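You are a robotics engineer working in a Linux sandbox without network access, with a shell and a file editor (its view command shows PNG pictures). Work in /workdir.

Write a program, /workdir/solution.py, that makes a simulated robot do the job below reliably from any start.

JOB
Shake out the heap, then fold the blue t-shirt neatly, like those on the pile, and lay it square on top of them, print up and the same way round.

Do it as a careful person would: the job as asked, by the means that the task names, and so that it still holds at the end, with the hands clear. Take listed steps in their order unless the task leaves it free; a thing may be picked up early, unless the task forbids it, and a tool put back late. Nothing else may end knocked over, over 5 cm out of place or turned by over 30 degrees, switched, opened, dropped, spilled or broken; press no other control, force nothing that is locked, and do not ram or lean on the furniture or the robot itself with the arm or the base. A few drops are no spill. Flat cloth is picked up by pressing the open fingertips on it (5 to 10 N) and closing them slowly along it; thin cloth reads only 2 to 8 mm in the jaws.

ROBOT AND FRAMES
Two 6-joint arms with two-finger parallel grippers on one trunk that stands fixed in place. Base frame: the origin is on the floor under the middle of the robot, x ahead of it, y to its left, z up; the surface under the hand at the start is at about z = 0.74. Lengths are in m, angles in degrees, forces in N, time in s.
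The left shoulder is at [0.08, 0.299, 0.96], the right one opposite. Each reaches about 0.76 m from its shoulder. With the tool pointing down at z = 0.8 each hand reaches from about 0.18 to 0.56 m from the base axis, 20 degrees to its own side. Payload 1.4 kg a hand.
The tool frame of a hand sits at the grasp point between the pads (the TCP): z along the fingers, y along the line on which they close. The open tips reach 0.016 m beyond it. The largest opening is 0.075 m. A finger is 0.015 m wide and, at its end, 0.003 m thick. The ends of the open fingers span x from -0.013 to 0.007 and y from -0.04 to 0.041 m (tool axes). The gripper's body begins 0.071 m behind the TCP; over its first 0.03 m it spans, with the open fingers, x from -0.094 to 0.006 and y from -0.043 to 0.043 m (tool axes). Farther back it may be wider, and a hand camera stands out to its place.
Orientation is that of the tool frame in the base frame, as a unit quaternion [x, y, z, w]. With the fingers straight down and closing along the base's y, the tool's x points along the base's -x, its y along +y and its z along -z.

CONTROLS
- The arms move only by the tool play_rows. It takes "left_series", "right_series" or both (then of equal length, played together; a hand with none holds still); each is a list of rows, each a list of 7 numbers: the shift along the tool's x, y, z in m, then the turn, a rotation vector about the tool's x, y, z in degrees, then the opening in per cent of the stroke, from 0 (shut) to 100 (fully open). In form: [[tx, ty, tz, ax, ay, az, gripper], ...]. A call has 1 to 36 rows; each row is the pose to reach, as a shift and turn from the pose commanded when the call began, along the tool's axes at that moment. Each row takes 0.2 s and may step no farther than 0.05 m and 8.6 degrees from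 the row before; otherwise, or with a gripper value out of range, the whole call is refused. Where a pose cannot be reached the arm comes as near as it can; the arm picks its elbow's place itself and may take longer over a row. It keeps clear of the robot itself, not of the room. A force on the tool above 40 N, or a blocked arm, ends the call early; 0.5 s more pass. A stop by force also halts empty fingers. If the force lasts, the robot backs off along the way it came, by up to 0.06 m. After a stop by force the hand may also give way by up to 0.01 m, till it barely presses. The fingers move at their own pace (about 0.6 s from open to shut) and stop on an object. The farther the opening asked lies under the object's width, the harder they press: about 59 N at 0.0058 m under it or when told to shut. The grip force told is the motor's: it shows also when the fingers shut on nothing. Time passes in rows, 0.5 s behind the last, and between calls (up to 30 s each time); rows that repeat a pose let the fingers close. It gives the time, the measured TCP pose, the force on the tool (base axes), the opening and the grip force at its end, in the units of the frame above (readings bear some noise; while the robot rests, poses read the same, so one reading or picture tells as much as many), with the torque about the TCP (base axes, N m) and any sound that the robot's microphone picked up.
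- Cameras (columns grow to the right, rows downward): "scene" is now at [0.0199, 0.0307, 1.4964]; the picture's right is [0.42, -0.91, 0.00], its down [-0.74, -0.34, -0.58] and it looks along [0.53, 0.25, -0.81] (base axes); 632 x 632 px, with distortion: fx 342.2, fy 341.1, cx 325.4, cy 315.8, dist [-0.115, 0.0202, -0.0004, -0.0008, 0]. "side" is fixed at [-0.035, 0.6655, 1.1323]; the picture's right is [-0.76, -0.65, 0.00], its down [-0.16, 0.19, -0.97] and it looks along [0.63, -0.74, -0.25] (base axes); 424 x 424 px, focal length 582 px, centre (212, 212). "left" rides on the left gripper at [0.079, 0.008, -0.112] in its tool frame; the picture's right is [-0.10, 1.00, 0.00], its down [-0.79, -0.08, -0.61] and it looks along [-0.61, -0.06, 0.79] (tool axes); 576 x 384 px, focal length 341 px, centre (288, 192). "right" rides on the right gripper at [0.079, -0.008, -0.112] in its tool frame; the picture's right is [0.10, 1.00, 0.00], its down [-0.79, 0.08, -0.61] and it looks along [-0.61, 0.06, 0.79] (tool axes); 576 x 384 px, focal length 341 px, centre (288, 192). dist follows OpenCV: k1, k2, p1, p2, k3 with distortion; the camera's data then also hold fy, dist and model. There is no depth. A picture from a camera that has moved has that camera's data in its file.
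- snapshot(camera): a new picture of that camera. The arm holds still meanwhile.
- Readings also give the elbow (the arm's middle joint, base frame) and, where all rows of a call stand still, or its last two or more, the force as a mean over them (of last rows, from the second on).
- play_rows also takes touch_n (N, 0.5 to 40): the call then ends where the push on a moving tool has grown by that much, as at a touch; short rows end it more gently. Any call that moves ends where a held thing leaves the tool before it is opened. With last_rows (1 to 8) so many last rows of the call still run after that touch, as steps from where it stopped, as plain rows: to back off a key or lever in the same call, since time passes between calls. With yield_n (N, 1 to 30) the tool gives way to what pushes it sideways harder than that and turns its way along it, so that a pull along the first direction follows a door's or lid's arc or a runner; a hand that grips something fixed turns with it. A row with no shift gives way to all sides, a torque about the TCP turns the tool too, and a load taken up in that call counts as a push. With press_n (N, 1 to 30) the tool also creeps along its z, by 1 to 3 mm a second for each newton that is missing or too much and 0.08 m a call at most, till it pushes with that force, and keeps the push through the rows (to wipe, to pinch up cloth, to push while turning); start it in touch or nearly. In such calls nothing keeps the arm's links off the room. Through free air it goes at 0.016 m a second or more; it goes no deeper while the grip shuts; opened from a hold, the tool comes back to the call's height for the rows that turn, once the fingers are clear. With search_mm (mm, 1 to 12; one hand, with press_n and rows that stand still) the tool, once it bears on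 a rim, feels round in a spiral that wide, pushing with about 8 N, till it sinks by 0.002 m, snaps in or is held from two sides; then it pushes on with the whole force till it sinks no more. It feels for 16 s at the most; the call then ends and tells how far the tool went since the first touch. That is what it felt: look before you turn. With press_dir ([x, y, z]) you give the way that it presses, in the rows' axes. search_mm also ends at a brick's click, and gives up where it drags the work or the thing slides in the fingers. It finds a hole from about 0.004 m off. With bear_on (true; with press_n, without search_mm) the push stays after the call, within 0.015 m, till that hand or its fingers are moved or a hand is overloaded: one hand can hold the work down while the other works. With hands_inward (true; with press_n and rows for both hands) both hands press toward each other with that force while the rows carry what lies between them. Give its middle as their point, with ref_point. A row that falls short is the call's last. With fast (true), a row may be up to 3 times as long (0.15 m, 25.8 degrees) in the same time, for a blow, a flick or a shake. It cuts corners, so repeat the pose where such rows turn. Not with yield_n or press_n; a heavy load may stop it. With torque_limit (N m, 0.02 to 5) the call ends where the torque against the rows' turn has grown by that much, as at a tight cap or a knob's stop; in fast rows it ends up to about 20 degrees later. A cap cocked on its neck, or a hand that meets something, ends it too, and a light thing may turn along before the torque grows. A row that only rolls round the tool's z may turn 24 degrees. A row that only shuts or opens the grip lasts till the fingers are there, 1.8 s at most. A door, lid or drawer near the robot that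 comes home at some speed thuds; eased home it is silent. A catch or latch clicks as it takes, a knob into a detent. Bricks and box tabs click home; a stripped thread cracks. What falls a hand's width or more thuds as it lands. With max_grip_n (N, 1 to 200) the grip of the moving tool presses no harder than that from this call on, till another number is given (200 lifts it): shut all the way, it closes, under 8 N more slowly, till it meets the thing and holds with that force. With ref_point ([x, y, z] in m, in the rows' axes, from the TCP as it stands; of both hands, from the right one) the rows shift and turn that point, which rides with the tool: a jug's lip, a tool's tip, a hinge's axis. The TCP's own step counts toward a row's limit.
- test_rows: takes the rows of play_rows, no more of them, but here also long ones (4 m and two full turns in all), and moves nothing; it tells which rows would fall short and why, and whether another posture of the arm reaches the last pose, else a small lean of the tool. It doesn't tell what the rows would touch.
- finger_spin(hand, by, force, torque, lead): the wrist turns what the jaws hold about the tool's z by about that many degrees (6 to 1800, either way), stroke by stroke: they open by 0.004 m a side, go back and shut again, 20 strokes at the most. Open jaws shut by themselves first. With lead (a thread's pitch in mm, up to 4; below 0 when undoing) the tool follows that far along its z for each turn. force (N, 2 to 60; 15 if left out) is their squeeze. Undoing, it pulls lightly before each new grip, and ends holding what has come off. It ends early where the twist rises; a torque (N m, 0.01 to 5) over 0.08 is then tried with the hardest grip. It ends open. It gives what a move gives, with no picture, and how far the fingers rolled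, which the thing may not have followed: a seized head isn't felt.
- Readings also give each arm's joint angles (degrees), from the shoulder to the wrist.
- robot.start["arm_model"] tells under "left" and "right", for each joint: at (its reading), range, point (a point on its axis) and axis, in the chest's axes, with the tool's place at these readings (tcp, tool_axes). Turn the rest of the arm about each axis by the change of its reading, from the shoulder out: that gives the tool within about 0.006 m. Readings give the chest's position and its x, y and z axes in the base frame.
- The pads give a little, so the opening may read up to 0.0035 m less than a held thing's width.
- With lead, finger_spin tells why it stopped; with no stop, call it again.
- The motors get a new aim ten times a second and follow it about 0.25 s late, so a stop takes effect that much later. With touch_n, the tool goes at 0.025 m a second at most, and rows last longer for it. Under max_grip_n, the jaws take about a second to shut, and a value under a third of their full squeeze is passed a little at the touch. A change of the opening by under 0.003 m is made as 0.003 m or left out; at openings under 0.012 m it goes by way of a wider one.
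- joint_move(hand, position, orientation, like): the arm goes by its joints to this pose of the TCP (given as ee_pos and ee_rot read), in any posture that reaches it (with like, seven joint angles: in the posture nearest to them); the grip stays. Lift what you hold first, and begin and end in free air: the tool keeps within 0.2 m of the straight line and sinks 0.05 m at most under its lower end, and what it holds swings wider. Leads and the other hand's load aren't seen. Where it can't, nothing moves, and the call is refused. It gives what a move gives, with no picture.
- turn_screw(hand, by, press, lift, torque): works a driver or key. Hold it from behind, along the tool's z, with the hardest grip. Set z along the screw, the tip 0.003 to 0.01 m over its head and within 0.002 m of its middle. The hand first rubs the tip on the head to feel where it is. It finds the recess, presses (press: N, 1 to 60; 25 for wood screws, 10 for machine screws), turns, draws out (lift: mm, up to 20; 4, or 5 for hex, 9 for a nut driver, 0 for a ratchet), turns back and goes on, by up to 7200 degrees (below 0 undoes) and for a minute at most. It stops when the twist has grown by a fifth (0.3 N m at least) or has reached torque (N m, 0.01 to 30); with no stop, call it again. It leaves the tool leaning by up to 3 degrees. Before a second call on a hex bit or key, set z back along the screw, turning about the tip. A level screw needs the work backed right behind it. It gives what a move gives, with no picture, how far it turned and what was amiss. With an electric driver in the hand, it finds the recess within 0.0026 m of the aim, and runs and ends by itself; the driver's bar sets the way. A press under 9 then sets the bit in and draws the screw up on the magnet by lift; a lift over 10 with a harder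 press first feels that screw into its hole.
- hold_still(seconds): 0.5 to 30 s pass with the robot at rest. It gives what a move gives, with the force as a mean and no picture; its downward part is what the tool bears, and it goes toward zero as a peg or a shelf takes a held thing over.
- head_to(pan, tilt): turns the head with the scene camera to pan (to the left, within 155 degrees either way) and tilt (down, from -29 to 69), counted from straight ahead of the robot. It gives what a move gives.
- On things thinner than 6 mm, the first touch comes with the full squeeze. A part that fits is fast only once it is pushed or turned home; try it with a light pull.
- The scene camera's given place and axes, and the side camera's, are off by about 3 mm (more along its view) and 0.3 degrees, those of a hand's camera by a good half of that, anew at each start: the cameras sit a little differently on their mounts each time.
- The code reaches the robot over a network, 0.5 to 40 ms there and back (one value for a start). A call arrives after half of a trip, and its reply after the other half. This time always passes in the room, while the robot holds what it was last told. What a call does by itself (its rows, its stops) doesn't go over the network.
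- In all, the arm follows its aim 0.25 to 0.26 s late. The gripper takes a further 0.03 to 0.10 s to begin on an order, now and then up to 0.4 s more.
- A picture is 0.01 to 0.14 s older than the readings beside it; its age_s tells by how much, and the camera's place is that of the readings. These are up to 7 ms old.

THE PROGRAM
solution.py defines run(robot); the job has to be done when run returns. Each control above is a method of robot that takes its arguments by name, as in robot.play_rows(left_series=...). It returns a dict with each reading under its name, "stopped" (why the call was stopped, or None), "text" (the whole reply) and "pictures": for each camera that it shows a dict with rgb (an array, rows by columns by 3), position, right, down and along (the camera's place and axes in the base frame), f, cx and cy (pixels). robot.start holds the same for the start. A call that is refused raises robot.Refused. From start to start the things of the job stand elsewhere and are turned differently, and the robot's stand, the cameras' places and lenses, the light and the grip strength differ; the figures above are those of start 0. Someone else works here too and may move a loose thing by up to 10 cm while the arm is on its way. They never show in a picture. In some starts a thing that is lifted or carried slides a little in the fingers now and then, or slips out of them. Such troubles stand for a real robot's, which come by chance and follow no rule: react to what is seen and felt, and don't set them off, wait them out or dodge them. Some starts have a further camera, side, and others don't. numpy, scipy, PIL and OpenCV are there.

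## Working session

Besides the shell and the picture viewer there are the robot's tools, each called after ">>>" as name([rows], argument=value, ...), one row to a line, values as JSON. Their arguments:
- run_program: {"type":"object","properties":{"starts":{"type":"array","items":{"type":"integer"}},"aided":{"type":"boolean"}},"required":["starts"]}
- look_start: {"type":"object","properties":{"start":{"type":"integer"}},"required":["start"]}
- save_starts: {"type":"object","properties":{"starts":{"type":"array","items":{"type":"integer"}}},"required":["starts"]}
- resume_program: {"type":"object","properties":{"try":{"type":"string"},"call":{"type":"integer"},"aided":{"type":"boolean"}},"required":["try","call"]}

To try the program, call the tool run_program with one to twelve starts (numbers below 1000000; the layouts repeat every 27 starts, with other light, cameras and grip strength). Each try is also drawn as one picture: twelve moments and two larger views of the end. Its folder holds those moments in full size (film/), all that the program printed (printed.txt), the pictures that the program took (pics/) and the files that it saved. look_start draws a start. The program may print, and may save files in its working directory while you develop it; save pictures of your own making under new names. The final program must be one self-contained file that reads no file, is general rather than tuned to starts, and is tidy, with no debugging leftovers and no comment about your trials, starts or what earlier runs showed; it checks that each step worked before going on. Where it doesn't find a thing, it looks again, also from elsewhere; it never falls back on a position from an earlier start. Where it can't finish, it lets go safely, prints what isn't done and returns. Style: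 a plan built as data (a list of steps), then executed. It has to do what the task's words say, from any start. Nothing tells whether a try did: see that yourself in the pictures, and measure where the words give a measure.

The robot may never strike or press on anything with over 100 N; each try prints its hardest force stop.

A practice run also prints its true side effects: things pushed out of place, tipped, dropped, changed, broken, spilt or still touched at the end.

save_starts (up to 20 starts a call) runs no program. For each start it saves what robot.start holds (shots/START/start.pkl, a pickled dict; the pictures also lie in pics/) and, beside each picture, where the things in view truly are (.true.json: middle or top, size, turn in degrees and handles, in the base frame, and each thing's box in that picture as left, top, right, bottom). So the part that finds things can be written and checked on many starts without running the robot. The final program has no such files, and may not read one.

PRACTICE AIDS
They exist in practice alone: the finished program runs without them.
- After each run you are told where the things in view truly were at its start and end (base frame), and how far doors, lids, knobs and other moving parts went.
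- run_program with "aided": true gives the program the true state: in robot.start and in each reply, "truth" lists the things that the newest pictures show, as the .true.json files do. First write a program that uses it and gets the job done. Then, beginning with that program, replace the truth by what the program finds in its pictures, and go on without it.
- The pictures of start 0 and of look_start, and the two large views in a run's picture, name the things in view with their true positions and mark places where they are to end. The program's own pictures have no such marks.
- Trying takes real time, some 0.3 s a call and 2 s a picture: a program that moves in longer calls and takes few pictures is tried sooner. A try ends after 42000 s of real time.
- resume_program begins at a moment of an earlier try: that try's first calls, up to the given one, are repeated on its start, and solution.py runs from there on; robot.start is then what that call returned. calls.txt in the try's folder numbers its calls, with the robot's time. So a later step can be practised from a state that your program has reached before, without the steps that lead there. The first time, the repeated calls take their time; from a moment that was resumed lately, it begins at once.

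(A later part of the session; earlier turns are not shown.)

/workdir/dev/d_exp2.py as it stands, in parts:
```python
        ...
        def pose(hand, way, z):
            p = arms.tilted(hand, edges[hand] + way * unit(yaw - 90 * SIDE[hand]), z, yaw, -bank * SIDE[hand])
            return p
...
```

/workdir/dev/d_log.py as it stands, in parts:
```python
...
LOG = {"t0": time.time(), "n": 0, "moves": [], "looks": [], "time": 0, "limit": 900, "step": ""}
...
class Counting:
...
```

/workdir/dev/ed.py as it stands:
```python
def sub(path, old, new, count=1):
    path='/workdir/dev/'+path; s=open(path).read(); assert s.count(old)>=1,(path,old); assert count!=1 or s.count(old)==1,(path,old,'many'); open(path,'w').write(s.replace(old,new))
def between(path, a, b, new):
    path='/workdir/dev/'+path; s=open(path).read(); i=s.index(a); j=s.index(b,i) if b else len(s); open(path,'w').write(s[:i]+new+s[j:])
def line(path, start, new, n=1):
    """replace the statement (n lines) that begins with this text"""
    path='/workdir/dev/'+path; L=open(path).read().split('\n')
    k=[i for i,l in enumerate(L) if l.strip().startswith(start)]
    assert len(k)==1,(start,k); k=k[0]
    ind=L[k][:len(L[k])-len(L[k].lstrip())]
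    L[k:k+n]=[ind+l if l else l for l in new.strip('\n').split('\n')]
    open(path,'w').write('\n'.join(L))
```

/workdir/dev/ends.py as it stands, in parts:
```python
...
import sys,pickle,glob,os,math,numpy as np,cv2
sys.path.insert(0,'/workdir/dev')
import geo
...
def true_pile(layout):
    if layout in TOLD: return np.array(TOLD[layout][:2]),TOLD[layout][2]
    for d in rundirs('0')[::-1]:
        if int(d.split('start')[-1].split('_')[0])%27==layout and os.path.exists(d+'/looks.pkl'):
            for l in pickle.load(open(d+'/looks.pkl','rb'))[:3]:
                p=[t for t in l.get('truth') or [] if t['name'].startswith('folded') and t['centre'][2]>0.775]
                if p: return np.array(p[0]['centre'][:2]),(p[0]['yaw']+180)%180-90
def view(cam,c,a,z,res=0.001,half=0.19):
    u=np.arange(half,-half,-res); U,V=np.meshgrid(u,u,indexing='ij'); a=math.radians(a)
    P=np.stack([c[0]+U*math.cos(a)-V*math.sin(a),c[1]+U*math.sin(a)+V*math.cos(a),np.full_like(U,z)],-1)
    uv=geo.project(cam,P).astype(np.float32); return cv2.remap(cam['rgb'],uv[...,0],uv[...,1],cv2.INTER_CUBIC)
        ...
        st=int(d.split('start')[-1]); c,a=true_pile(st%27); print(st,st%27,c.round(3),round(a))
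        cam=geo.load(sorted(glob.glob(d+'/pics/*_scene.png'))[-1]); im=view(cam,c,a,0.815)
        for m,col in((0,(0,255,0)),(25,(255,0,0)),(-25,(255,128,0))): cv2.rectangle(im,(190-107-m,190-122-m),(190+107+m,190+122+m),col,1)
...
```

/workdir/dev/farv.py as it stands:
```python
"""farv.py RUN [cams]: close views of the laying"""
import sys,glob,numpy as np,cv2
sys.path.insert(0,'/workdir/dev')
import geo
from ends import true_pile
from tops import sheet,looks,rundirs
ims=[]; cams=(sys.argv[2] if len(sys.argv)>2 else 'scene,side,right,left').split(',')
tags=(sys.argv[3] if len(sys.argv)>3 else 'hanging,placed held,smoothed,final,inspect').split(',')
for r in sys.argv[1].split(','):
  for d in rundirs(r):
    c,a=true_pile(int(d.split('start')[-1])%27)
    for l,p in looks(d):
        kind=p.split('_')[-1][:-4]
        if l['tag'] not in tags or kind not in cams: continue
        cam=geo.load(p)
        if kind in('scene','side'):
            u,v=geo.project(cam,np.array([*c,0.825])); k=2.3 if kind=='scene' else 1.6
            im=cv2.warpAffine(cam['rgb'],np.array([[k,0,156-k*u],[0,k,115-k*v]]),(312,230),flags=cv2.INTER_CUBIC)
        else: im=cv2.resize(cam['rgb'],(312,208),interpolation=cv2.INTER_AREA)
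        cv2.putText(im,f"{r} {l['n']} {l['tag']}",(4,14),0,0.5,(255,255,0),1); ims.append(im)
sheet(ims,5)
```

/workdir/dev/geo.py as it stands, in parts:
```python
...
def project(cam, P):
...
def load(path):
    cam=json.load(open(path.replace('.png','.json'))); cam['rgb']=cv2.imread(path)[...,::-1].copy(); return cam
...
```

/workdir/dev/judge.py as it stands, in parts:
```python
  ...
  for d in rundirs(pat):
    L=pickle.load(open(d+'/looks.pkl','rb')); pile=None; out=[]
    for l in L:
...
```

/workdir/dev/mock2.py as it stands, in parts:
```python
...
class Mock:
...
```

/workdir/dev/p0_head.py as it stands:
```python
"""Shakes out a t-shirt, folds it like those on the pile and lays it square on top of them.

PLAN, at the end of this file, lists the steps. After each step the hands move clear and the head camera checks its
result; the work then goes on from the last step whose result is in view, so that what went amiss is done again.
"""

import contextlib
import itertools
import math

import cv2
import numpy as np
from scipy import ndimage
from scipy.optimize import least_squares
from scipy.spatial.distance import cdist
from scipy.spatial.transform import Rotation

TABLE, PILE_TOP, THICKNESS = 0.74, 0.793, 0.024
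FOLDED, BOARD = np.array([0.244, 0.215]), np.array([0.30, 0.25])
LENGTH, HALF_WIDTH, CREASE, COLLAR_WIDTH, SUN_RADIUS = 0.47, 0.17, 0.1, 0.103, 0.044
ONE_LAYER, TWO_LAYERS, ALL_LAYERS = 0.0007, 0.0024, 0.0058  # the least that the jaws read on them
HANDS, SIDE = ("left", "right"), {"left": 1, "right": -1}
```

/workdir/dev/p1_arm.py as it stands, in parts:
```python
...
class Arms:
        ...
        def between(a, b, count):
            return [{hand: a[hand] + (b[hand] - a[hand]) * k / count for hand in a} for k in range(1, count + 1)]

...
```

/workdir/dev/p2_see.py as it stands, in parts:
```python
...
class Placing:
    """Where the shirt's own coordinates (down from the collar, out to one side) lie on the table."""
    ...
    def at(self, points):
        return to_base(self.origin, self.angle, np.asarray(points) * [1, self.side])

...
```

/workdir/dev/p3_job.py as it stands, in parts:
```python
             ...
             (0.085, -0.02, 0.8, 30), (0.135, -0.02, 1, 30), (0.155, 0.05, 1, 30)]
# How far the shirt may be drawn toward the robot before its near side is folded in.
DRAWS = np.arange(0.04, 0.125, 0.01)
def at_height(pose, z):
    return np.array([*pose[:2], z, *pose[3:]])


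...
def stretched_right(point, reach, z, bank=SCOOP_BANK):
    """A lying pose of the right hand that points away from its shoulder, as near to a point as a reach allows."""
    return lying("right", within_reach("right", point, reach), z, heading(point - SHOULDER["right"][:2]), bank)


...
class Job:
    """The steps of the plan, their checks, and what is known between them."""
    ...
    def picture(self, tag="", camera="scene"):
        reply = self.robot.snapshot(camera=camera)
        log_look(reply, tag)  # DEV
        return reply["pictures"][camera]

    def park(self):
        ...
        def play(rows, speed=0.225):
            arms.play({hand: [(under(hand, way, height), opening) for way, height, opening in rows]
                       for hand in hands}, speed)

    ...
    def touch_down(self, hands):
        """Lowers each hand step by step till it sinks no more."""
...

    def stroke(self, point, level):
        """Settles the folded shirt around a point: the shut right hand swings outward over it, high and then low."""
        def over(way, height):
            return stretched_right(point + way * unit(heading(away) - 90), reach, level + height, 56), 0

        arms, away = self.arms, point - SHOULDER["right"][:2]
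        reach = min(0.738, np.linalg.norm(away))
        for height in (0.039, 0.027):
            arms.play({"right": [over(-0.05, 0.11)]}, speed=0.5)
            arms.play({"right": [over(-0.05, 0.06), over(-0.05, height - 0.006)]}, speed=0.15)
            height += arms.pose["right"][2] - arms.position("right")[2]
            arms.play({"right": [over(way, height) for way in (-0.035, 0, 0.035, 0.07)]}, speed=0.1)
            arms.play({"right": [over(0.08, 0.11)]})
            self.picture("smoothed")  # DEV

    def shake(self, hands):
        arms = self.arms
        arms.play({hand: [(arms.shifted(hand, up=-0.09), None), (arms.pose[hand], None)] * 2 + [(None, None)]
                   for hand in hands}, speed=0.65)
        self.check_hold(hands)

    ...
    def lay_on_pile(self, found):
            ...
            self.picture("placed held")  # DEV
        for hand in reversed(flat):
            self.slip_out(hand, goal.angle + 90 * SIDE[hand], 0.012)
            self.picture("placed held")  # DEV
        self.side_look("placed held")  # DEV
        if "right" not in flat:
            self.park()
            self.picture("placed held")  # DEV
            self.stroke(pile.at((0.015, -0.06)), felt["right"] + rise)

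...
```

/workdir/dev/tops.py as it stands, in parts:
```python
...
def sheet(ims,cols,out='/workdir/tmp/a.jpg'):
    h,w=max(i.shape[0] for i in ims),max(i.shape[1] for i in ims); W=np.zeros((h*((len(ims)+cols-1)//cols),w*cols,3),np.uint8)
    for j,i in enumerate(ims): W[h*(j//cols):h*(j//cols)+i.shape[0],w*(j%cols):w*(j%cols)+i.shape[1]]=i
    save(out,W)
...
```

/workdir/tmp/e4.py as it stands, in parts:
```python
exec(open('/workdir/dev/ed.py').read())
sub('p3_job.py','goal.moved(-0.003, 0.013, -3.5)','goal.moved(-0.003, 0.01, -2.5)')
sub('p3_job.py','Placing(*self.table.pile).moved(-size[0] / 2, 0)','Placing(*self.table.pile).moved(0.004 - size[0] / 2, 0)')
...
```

View /workdir/runs/073_start339/film.png

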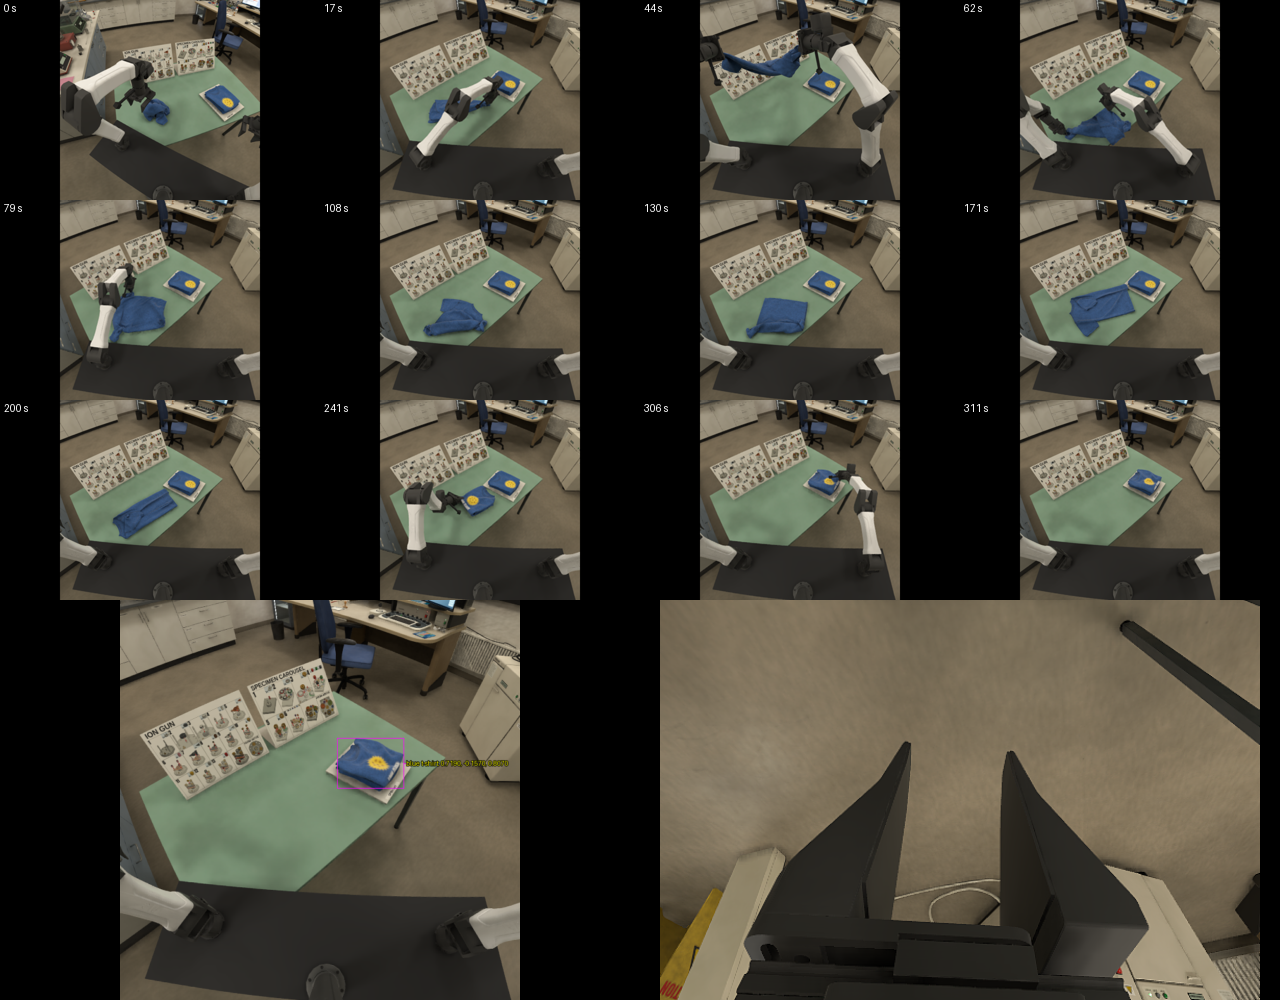

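```bash
cd /workdir && cat > dev/zoom.py <<'E'
import sys,glob,numpy as np,cv2
sys.path.insert(0,'/workdir/dev')
import geo
from ends import true_pile
from tops import sheet
ims=[]
for d in sys.argv[1:]:
    d='runs/'+d; c,a=true_pile(int(d.split('start')[-1])%27)
    P=sorted(glob.glob(d+'/pics/*_scene.png')); cam=geo.load(P[-1]); u,v=geo.project(cam,np.array([*c,0.815])); k=3.0
    F=sorted(glob.glob(d+'/film/*.png'))
    for p in (P[-4],P[-2],F[-2],P[-1]):
        im=cv2.imread(p)[...,::-1]; im=cv2.resize(im,cam['rgb'].shape[1::-1])
        uu,vv=(u,v)
        if p==P[-4]: uu,vv=geo.project(cam,np.array([0.5,0.05,0.76])); kk=2
        else: kk=k
        im=cv2.warpAffine(im,np.array([[kk,0,195-kk*uu],[0,kk,150-kk*vv]]),(390,300),flags=cv2.INTER_CUBIC)
        im=np.clip(im*(130/im.mean()),0,255).astype(np.uint8)
        cv2.putText(im,d[-3:]+' '+p.split('/')[-1],(4,14),0,0.5,(255,255,0),1); ims.append(im)
sheet(ims,4)
E
python3 dev/zoom.py 073_start332 073_start339 073_start347
```

```text
(no output)
```

View /workdir/tmp/a.jpg

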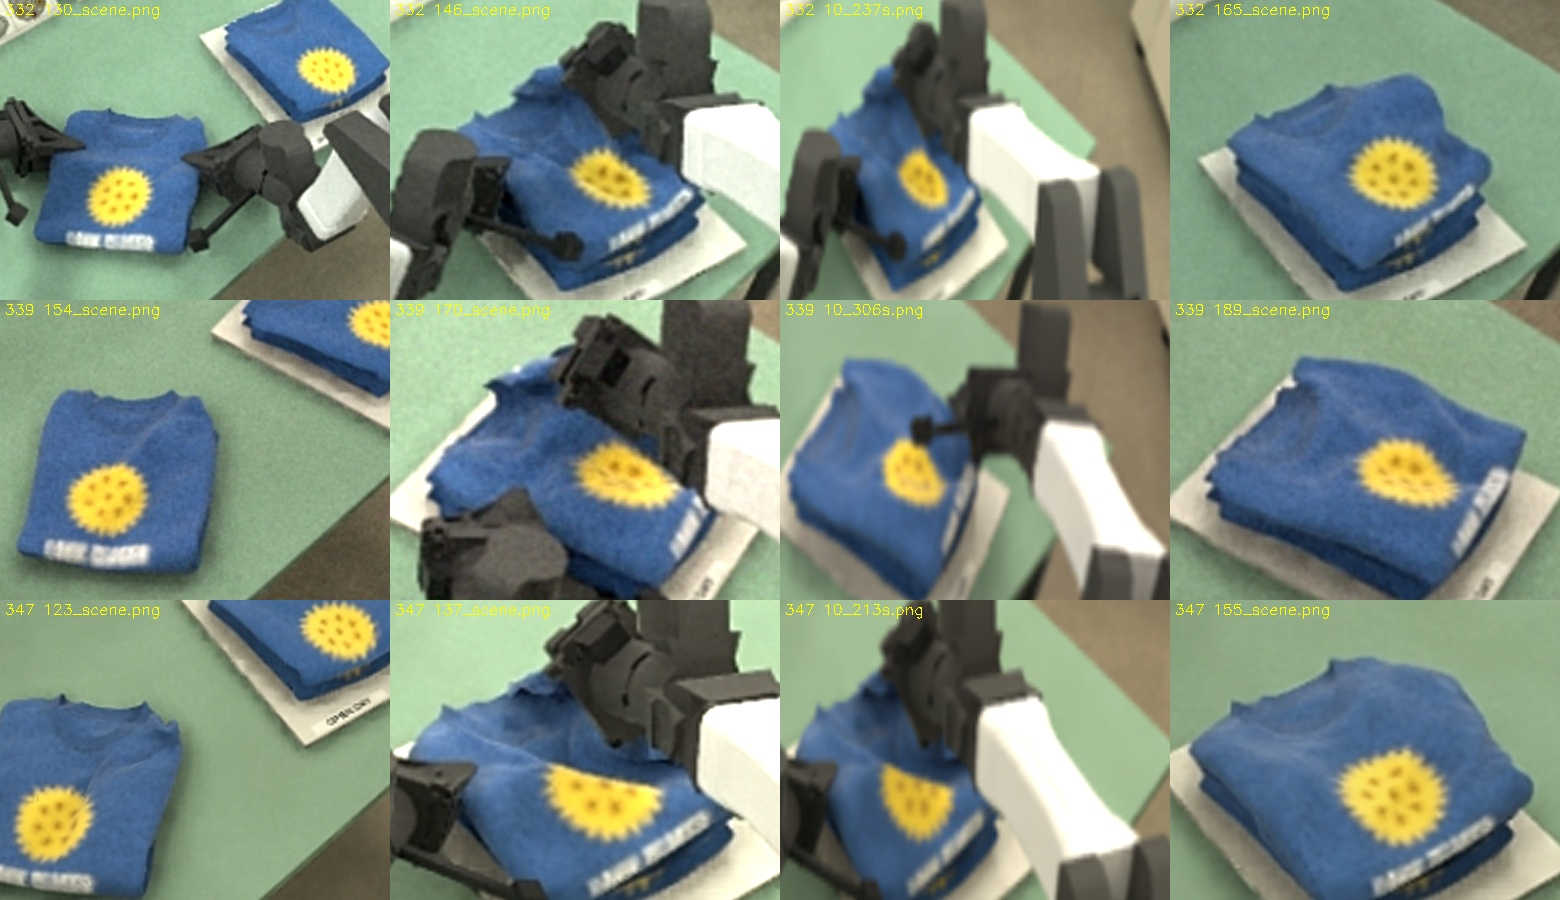

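```bash
cd /workdir && tail -22 runs/073_start332/calls.txt | tr '\n' ';'; cat dev/d_tail.py; cp dev/p3_job.py dev/p3_073_old.py; cat > tmp/e.py <<'E'
exec(open('/workdir/dev/ed.py').read())
between('p3_job.py','    def stroke(self, point, level):','    def shake(self','''    def pat(self, points, level):
        """Settles the folded shirt: the open right hand sets its lower finger down on it at some points."""
        def over(point, height):
            return stretched_right(point, 0.768, level + 0.036 + height, 72), 100

        for point in points:
            self.arms.play({"right": [over(point, 0.1)]}, speed=0.5)
            self.arms.play({"right": [over(point, height) for height in (0.05, 0.035, 0.022, 0.012)]}, speed=0.15)
            self.touch_down(["right"])
            self.picture("smoothed")  # DEV
            self.arms.play({"right": [over(point, 0.1)]})
            self.picture("smoothed")  # DEV

''')
line('p3_job.py','self.stroke(pile.at(','self.pat(pile.at(PATS), felt["right"] + rise)')
sub('p3_job.py','# How far the shirt may be drawn','''# Where that edge is patted down, from the middle of the pile.
PATS = [(0.055, -0.09), (0.085, -0.075), (0.0, -0.09), (-0.04, -0.01)]
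# How far the shirt may be drawn''')
E
python3 tmp/e.py && cat > dev/d_pat.py <<'E'


def run(robot):
    robot = Counting(robot); job = Job(robot); LOG["limit"] = 1e9
    pile = Placing(np.array([0.711, -0.130]), 35)
    job.arms.pile = pile.origin, pile.angle
    job.arms.opening = dict.fromkeys(HANDS, 50.0)
    job.park(); job.picture("placed held")
    job.pat(pile.at(PATS), PILE_TOP + 0.003)
    job.park(); job.picture("final")
E
cat > dev/buildp.sh <<'E'
cd /workdir/dev; cat p0_head.py d_log.py p1_arm.py p2_see.py p3_job.py d_pat.py > ../solution.py
E
sh dev/buildp.sh; cd tmp/mock && rm -f log.txt && python3 - <<'E'
import sys; sys.path.insert(0,'/workdir/dev')
from mock2 import Mock
g={}; exec(open('/workdir/solution.py').read(),g); g['run'](Mock(8,'/workdir/keep/survey/8.png'))
E
grep -v TEXT log.txt | cut -c1-100 | head -40
```

```text
122 234.6 s play_rows;123 235.5 s play_rows;124 236.3 s play_rows;125 237.0 s play_rows;126 237.0 s snapshot;127 244.2 s play_rows;128 244.9 s play_rows;129 245.7 s play_rows;130 246.4 s play_rows;131 253.4 s play_rows;132 255.6 s play_rows;133 257.8 s play_rows;134 258.9 s play_rows;135 260.8 s play_rows;136 261.9 s play_rows;137 262.8 s play_rows;138 264.1 s play_rows;139 266.1 s play_rows;140 267.2 s play_rows;141 268.1 s play_rows;142 270.4 s play_rows;143 270.4 s snapshot;

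_run = run
def inspect(job):
    LOG["fresh"] = 0
    c = job.table.pile[0]; d = unit(heading(c - SHOULDER["left"][:2]))
    job.carry([{"left": facing("left", c - 0.14 * d, z, 50)} for z in (0.95, 0.87, 0.87, 0.87)], speed=0.5)
    job.picture("inspect", "left"); job.park()
def run(robot):
    try: _run(robot); inspect(LOG["job"])
    except TimeUp: log("TIME UP")
    except Exception: log(traceback.format_exc()); print("CRASH")
    log("END", LOG["time"])
  #1 t=2.0 real=0 rows=7
      l [0.17  0.55  0.965] y60 t5 b0 err=[0 0 0] F=[0 1 0] w=37.5
      r [ 0.17  -0.55   0.965] y-60 t5 b0 err=[0 0 0] F=[ 0 -1 -1] w=37.5
  #2 joint_move 2.0
  #3 joint_move 2.0
  #4 LOOK placed held
  #5 t=4.2 real=0 rows=8
      r [ 0.808 -0.172  0.932] y-80 t0 b72 err=[0 0 0] F=[ 0 -1 -1] w=75.0
  #6 t=5.8 real=0 rows=5
      r [ 0.808 -0.172  0.844] y-80 t0 b72 err=[0 0 0] F=[ 0 -1 -1] w=75.0
  #7 t=6.6 real=0 rows=1
      r [ 0.808 -0.172  0.837] y-80 t0 b72 err=[0 0 0] F=[ 0 -1 -1] w=75.0
  #8 t=7.4 real=0 rows=1
      r [ 0.808 -0.172  0.83 ] y-80 t0 b72 err=[0 0 0] F=[ 0 -1 -1] w=75.0
  #9 t=8.2 real=0 rows=1
      r [ 0.808 -0.172  0.823] y-80 t0 b72 err=[0 0 0] F=[ 0 -1 -1] w=75.0
  #10 t=9.0 real=0 rows=1
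      r [ 0.808 -0.172  0.816] y-80 t0 b66 err=[0 0 0] F=[ 0 -1 -1] w=75.0
  #11 t=9.8 real=0 rows=1
      r [ 0.808 -0.172  0.824] y-80 t0 b66 err=[0 0 0] F=[ 0 -1 -1] w=75.0
  #12 LOOK smoothed
  #13 t=11.0 real=0 rows=3
      r [ 0.808 -0.172  0.932] y-80 t0 b72 err=[0 0 0] F=[ 0 -1 -1] w=75.0
  #14 LOOK smoothed
  #15 t=11.8 real=0 rows=1
      r [ 0.812 -0.145  0.932] y-78 t0 b72 err=[0 0 0] F=[ 0 -1 -1] w=75.0
  #16 t=13.4 real=0 rows=5
      r [ 0.812 -0.145  0.844] y-78 t0 b72 err=[0 0 0] F=[ 0 -1 -1] w=75.0
  #17 t=14.2 real=0 rows=1
      r [ 0.812 -0.145  0.837] y-78 t0 b72 err=[0 0 0] F=[ 0 -1 -1] w=75.0
  #18 t=15.0 real=0 rows=1
      r [ 0.812 -0.145  0.83 ] y-78 t0 b72 err=[0 0 0] F=[ 0 -1 -1] w=75.0
  #19 t=15.8 real=0 rows=1
      r [ 0.812 -0.145  0.823] y-78 t0 b72 err=[0 0 0] F=[ 0 -1 -1] w=75.0
  #20 t=16.6 real=0 rows=1
      r [ 0.812 -0.145  0.831] y-78 t0 b72 err=[0 0 0] F=[ 0 -1 -1] w=75.0
  #21 LOOK smoothed
  #22 t=17.8 real=0 rows=3
      r [ 0.812 -0.145  0.932] y-78 t0 b72 err=[0 0 0] F=[ 0 -1 -1] w=75.0
  #23 LOOK smoothed
```

>>> resume_program(try="073_start332", call=132, aided=true)

```text
start 332: the program ran to its end; ended at 282 s after 35 calls; force stops 0; side effects: none; picture: runs/074_start332/film.png
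truly, at the start (base frame, m): blue t-shirt middle [0.383, 0.284, 0.777], its own corners (two of the hem, then the upper outer ends) [[0.423, 0.341, 0.742], [0.412, 0.288, 0.742], [0.312, 0.199, 0.741], [0.348, 0.339, 0.745]], the middle of its top edge [0.355, 0.265, 0.797], 17% lying open
truly, at the end (base frame, m): blue t-shirt middle [0.709, -0.131, 0.807], its own corners (two of the hem, then the upper outer ends) [[0.745, -0.017, 0.797], [0.787, -0.086, 0.802], [0.721, -0.16, 0.806], [0.74, -0.136, 0.826]], the middle of its top edge [0.8, -0.051, 0.795], 28% lying open
```

```bash
cd /workdir && python3 dev/farv.py 074 scene && python3 dev/judge.py 074; grep -v TEXT runs/074*/log.txt | cut -c1-105
```

```text
  #1 joint_move 256.4
  #2 joint_move 257.2
  #3 LOOK placed held {'centre': [0.707, -0.131, 0.81], 'top_z': 0.857, 'own_corners': [[0.744, -0.018, 0
  #4 t=259.5 real=3577 rows=8
      r [ 0.808 -0.172  0.932] y-80 t0 b72 err=[-4  7 -4] F=[-13   0   0] w=74.8
  #5 t=261.0 real=3591 rows=5
      r [ 0.808 -0.172  0.844] y-80 t0 b72 err=[ 2  4 21] F=[-4 -1  4] w=74.6
  #6 t=261.8 real=3606 rows=1
      r [ 0.808 -0.172  0.837] y-80 t0 b72 err=[ 2  5 22] F=[-8 -1  4] w=74.6
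  #7 t=262.5 real=3621 rows=1
      r [ 0.808 -0.172  0.83 ] y-80 t0 b72 err=[ 3  4 24] F=[-14  -2   5] w=74.6
  #8 t=263.2 real=3639 rows=1
      r [ 0.808 -0.172  0.823] y-80 t0 b72 err=[ 4  5 30] F=[-16  -2   6] w=74.6
  #9 LOOK smoothed {'centre': [0.709, -0.131, 0.807], 'top_z': 0.832, 'own_corners': [[0.744, -0.018, 0.7
  #10 t=264.4 real=3664 rows=3
      r [ 0.808 -0.172  0.932] y-80 t0 b72 err=[  1   4 -10] F=[ 1 -1 -2] w=74.8
  #11 LOOK smoothed {'centre': [0.708, -0.131, 0.808], 'top_z': 0.836, 'own_corners': [[0.744, -0.018, 0.
  #12 t=265.3 real=3669 rows=1
      r [ 0.812 -0.145  0.932] y-78 t0 b72 err=[ 1 -4 31] F=[-16  -3   2] w=74.8
  #13 t=266.9 real=3681 rows=5
      r [ 0.812 -0.145  0.844] y-78 t0 b72 err=[ 0 -1 15] F=[-10  -2   3] w=74.6
  #14 t=267.6 real=3695 rows=1
      r [ 0.812 -0.145  0.837] y-78 t0 b72 err=[ 2 -1 19] F=[-14  -2   6] w=74.6
  #15 LOOK smoothed {'centre': [0.709, -0.131, 0.806], 'top_z': 0.829, 'own_corners': [[0.744, -0.018, 0.
  #16 t=268.8 real=3719 rows=3
      r [ 0.812 -0.145  0.932] y-78 t0 b72 err=[  1  -1 -15] F=[-2  0 -2] w=74.8
  #17 LOOK smoothed {'centre': [0.708, -0.131, 0.808], 'top_z': 0.833, 'own_corners': [[0.744, -0.018, 0.
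  #18 t=269.6 real=3723 rows=1
      r [ 0.763 -0.204  0.932] y-82 t0 b72 err=[ -3   3 -37] F=[ 6 -1 -2] w=74.8
  #19 t=271.1 real=3731 rows=5
      r [ 0.763 -0.204  0.844] y-82 t0 b72 err=[ 2 -4 14] F=[-2 -1  3] w=74.8
  #20 t=271.9 real=3745 rows=1
      r [ 0.763 -0.204  0.837] y-82 t0 b72 err=[ 2 -4 15] F=[-3  0  3] w=74.8
  #21 t=272.6 real=3759 rows=1
      r [ 0.763 -0.204  0.83 ] y-82 t0 b72 err=[ 3 -3 19] F=[-6 -1  5] w=74.6
  #22 t=273.4 real=3773 rows=1
      r [ 0.763 -0.204  0.823] y-82 t0 b72 err=[ 3 -3 24] F=[-11  -1   7] w=74.6
  #23 LOOK smoothed {'centre': [0.709, -0.131, 0.807], 'top_z': 0.832, 'own_corners': [[0.745, -0.018, 0.
  #24 t=274.6 real=3796 rows=3
      r [ 0.763 -0.204  0.932] y-82 t0 b72 err=[ 2 -3 -3] F=[-4 -1 -3] w=74.8
  #25 LOOK smoothed {'centre': [0.709, -0.131, 0.808], 'top_z': 0.833, 'own_corners': [[0.745, -0.017, 0.
  #26 t=275.3 real=3800 rows=1
      r [ 0.684 -0.161  0.932] y-77 t0 b72 err=[  0  -2 -26] F=[ 4  2 -2] w=74.8
  #27 t=276.9 real=3807 rows=5
      r [ 0.684 -0.161  0.844] y-77 t0 b72 err=[1 3 9] F=[-1  1  3] w=74.8
  #28 t=277.6 real=3819 rows=1
      r [ 0.684 -0.161  0.837] y-77 t0 b72 err=[ 1  3 11] F=[-2  1  4] w=74.8
  #29 t=278.4 real=3834 rows=1
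      r [ 0.684 -0.161  0.83 ] y-77 t0 b72 err=[ 2  3 14] F=[-5  0  4] w=74.6
  #30 t=279.1 real=3848 rows=1
      r [ 0.684 -0.161  0.823] y-77 t0 b72 err=[ 2  3 20] F=[-7  0  5] w=74.6
  #31 LOOK smoothed {'centre': [0.709, -0.131, 0.807], 'top_z': 0.832, 'own_corners': [[0.745, -0.017, 0.
  #32 t=280.3 real=3874 rows=3
      r [ 0.684 -0.161  0.932] y-77 t0 b72 err=[3 3 3] F=[-1  0 -1] w=74.8
  #33 LOOK smoothed {'centre': [0.709, -0.131, 0.807], 'top_z': 0.833, 'own_corners': [[0.745, -0.017, 0.
  #34 t=282.3 real=3877 rows=7
      r [ 0.17  -0.55   0.965] y-60 t5 b0 err=[19  1  1] F=[-4  4 -2] w=37.6
  #35 LOOK final {'centre': [0.709, -0.131, 0.807], 'top_z': 0.833, 'own_corners': [[0.745, -0.017, 0.797Traceback (most recent call last):
  File "/workdir/dev/judge.py", line 18, in <module>
    a=math.radians((pile['yaw']+90+90)%180-90); R=np.array([[math.cos(a),-math.sin(a)],[math.sin(a),math.cos(a)]])
                    ~~~~^^^^^^^
TypeError: 'NoneType' object is not subscriptable
```

View /workdir/tmp/a.jpg

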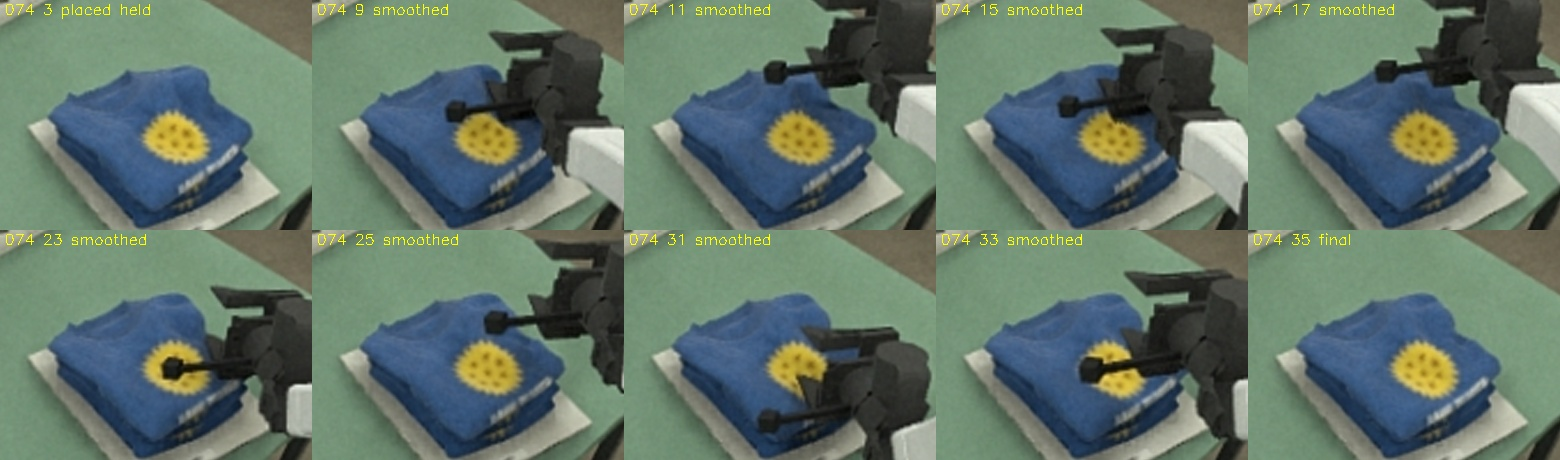

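```bash
cd /workdir && python3 - <<'E'
s=open('dev/judge.py').read()
s=s.replace("pile=None; out=[]","from ends import true_pile; c_,a_=true_pile(int(d.split('start')[-1])%27); pile=dict(centre=list(c_),yaw=a_-90); out=[]")
open('dev/judge.py','w').write(s)
E
python3 dev/judge.py 074; cat > tmp/t.py <<'E'
import sys,glob,numpy as np,cv2
sys.path.insert(0,'/workdir/dev')
import geo
from ends import true_pile,view
from tops import sheet
ims=[]
for d in sys.argv[1:]:
    d=glob.glob('runs/'+d+'*')[0]; c,a=true_pile(int(d.split('start')[-1])%27)
    cam=geo.load(sorted(glob.glob(d+'/pics/*_scene.png'))[-1]); im=view(cam,c,a,0.815)
    for m,col in((0,(0,255,0)),(25,(255,0,0)),(-25,(255,128,0))): cv2.rectangle(im,(190-107-m,190-122-m),(190+107+m,190+122+m),col,1)
    cv2.putText(im,d[5:],(4,18),0,0.6,(255,255,0),2); ims.append(im)
    u,v=geo.project(cam,np.array([*c,0.815])); k=3
    ims.append(cv2.warpAffine(cam['rgb'],np.array([[k,0,190-k*u],[0,k,190-k*v]]),(380,380),flags=cv2.INTER_CUBIC))
sheet(ims,4)
E
python3 tmp/t.py 073_start332 074
```

```text
074_start332
   placed held corners [[-85, -117], [-115, 96], [86, -105], [99, 113]] neck [117   4] hem [[94, 64], [85, -17]] high 64 mean 17
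   smoothed corners [[-85, -117], [-114, 95], [89, -105], [99, 113]] neck [118   4] hem [[94, 64], [88, -17]] high 39 mean 14
   smoothed corners [[-85, -117], [-114, 95], [92, -101], [99, 113]] neck [120   5] hem [[94, 64], [88, -15]] high 43 mean 15
   smoothed corners [[-85, -117], [-114, 95], [90, -105], [99, 113]] neck [120   5] hem [[94, 64], [88, -16]] high 36 mean 13
   smoothed corners [[-85, -117], [-114, 95], [90, -105], [99, 113]] neck [120   5] hem [[94, 64], [88, -16]] high 40 mean 15
   smoothed corners [[-88, -116], [-114, 95], [90, -105], [99, 113]] neck [120   5] hem [[94, 64], [88, -16]] high 39 mean 14
   smoothed corners [[-87, -116], [-114, 95], [91, -104], [99, 113]] neck [120   5] hem [[95, 64], [88, -16]] high 40 mean 15
   smoothed corners [[-88, -116], [-115, 92], [91, -104], [99, 113]] neck [120   5] hem [[95, 64], [88, -16]] high 39 mean 14
   smoothed corners [[-87, -116], [-115, 93], [91, -104], [99, 113]] neck [120   5] hem [[95, 64], [88, -16]] high 40 mean 14
   final corners [[-87, -116], [-115, 93], [91, -104], [99, 113]] neck [120   5] hem [[95, 64], [88, -16]] high 40 mean 14
```

View /workdir/tmp/a.jpg

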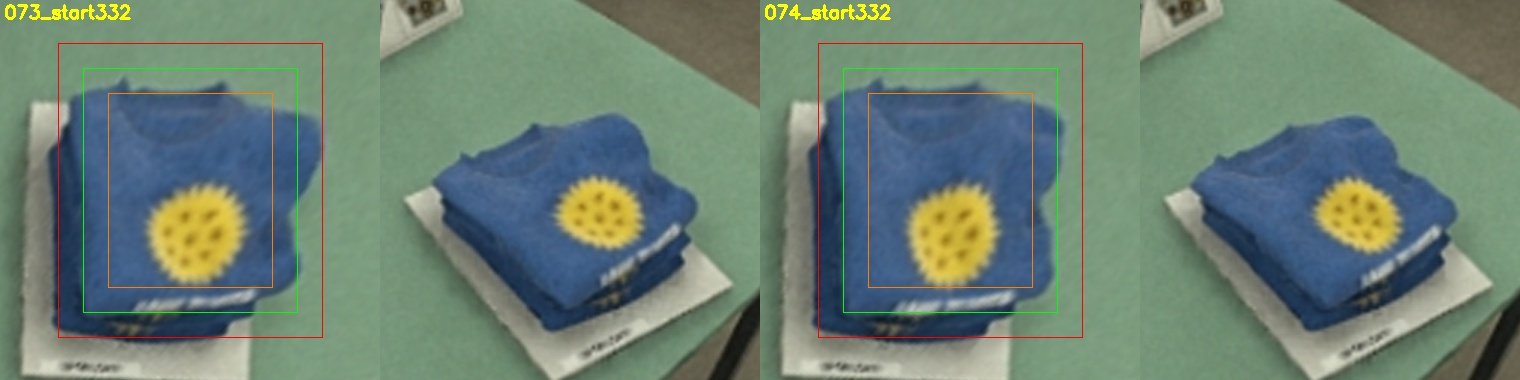

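```bash
cd /workdir && cp dev/p3_job.py dev/p3_074_old.py; cat > tmp/e.py <<'E'
exec(open('/workdir/dev/ed.py').read())
between('p3_job.py','    def pat(self, points, level):','    def shake(self','''    def pat(self, pile, level):
        """Settles the shirt on the pile: the open right hand sets its lower finger down on it and slides a little."""
        def over(own, height):
            return stretched_right(pile.at(own), 0.768, level + 0.036 + height, 72), 100

        arms = self.arms
        for first, last in PATS:
            arms.play({"right": [over(first, 0.1)]}, speed=0.5)
            arms.play({"right": [over(first, height) for height in (0.05, 0.035, 0.022, 0.012)]}, speed=0.15)
            self.touch_down(["right"])
            slid = at_height(over(last, 0)[0], arms.pose["right"][2])
            arms.play({"right": [(slid, None), (None, None)]}, speed=0.04)
            self.picture("smoothed")  # DEV
            arms.play({"right": [over(last, 0.1)]})
            self.picture("smoothed")  # DEV

''')
line('p3_job.py','self.pat(pile.at(','self.pat(pile, felt["right"] + rise)')
line('p3_job.py','PATS =','PATS = [((0.055, -0.085), (0.075, -0.082)), ((-0.055, -0.085), (-0.073, -0.082)), ((0.01, -0.085), (0.01, -0.09))]')
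sub('d_pat.py','job.pat(pile.at(PATS),','job.pat(pile,')
E
python3 tmp/e.py && sh dev/buildp.sh; cd tmp/mock && rm -f log.txt && python3 - <<'E'
import sys; sys.path.insert(0,'/workdir/dev')
from mock2 import Mock
g={}; exec(open('/workdir/solution.py').read(),g); g['run'](Mock(8,'/workdir/keep/survey/8.png'))
E
tail -2 log.txt
```

```text
      TEXT ['']
  #39 LOOK final
```

>>> resume_program(try="073_start332", call=132, aided=true)

```text
start 332: the program ran to its end; ended at 281 s after 31 calls; force stops 0; side effects: none; picture: runs/075_start332/film.png
truly, at the start (base frame, m): blue t-shirt middle [0.383, 0.284, 0.777], its own corners (two of the hem, then the upper outer ends) [[0.423, 0.341, 0.742], [0.412, 0.288, 0.742], [0.312, 0.199, 0.741], [0.348, 0.339, 0.745]], the middle of its top edge [0.355, 0.265, 0.797], 17% lying open
truly, at the end (base frame, m): blue t-shirt middle [0.71, -0.131, 0.807], its own corners (two of the hem, then the upper outer ends) [[0.745, -0.017, 0.797], [0.788, -0.084, 0.802], [0.722, -0.159, 0.806], [0.742, -0.135, 0.827]], the middle of its top edge [0.802, -0.049, 0.795], 28% lying open
```

```bash
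cd /workdir; python3 dev/judge.py 075; grep -v "TEXT\|LOOK" runs/075*/log.txt | grep "^      r" | cut -c1-105; python3 tmp/t.py 074 075
```

```text
075_start332
   placed held corners [[-85, -117], [-115, 96], [86, -105], [99, 113]] neck [117   4] hem [[94, 64], [85, -17]] high 64 mean 17
   smoothed corners [[-83, -118], [-112, 94], [97, -105], [99, 113]] neck [121   5] hem [[95, 64], [91, -16]] high 38 mean 14
   smoothed corners [[-84, -118], [-114, 94], [97, -104], [100, 114]] neck [122   6] hem [[95, 64], [90, -15]] high 40 mean 15
   smoothed corners [[-88, -118], [-114, 93], [97, -104], [100, 113]] neck [122   5] hem [[95, 64], [90, -16]] high 39 mean 14
   smoothed corners [[-89, -116], [-114, 94], [96, -104], [100, 113]] neck [122   5] hem [[95, 64], [90, -15]] high 39 mean 14
   smoothed corners [[-89, -114], [-114, 94], [97, -105], [100, 113]] neck [122   5] hem [[95, 64], [90, -15]] high 38 mean 13
   smoothed corners [[-89, -116], [-114, 94], [97, -104], [100, 113]] neck [122   5] hem [[95, 64], [90, -15]] high 39 mean 14
   final corners [[-89, -116], [-114, 94], [97, -104], [100, 113]] neck [122   5] hem [[95, 64], [90, -15]] high 39 mean 14
      r [ 0.805 -0.168  0.932] y-80 t0 b72 err=[-7  2 -4] F=[-6  1  0] w=74.8
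      r [ 0.805 -0.168  0.844] y-80 t0 b72 err=[ 1  4 20] F=[-3  0  3] w=74.6
      r [ 0.805 -0.168  0.837] y-80 t0 b72 err=[ 1  4 21] F=[-9 -1  5] w=74.6
      r [ 0.805 -0.168  0.83 ] y-80 t0 b72 err=[ 3  5 25] F=[-14  -1   5] w=74.6
      r [ 0.805 -0.168  0.823] y-80 t0 b72 err=[ 4  5 30] F=[-14   0   7] w=74.6
      r [ 0.814 -0.155  0.823] y-79 t0 b72 err=[ 6 -3 33] F=[-16  -2   6] w=74.6
      r [ 0.814 -0.155  0.932] y-79 t0 b72 err=[  1  -3 -18] F=[-4 -1 -2] w=74.8
      r [ 0.715 -0.231  0.932] y-84 t0 b72 err=[ -1   4 -31] F=[ 5 -1 -2] w=74.8
      r [ 0.715 -0.231  0.844] y-84 t0 b72 err=[ 2  0 12] F=[0 0 3] w=74.8
      r [ 0.715 -0.231  0.837] y-84 t0 b72 err=[ 2 -1 12] F=[-1  0  4] w=74.8
      r [ 0.715 -0.231  0.83 ] y-84 t0 b72 err=[ 2 -1 16] F=[-5  0  4] w=74.6
      r [ 0.715 -0.231  0.823] y-84 t0 b72 err=[ 3 -1 21] F=[-8  0  7] w=74.6
      r [ 0.698 -0.239  0.823] y-85 t0 b72 err=[10  5 21] F=[ 7  1 -1] w=74.6
      r [ 0.698 -0.239  0.932] y-85 t0 b72 err=[ 2  5 -1] F=[-1  0 -2] w=74.8
      r [ 0.768 -0.194  0.932] y-81 t0 b72 err=[ 3 -7 33] F=[-4  0  3] w=74.8
      r [ 0.768 -0.194  0.844] y-81 t0 b72 err=[ 1  1 12] F=[-3 -1  2] w=74.8
      r [ 0.768 -0.194  0.837] y-81 t0 b72 err=[ 1  1 15] F=[-7  0  4] w=74.6
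      r [ 0.768 -0.194  0.83 ] y-81 t0 b72 err=[ 2  2 20] F=[-10  -1   4] w=74.6
      r [ 0.771 -0.198  0.83 ] y-82 t0 b72 err=[ 2  4 20] F=[-12   0   5] w=74.6
      r [ 0.771 -0.198  0.932] y-82 t0 b72 err=[ 1  4 -4] F=[ 0  0 -2] w=74.8
      r [ 0.17  -0.55   0.965] y-60 t5 b0 err=[17  6 -9] F=[-2  1 -3] w=37.6
```

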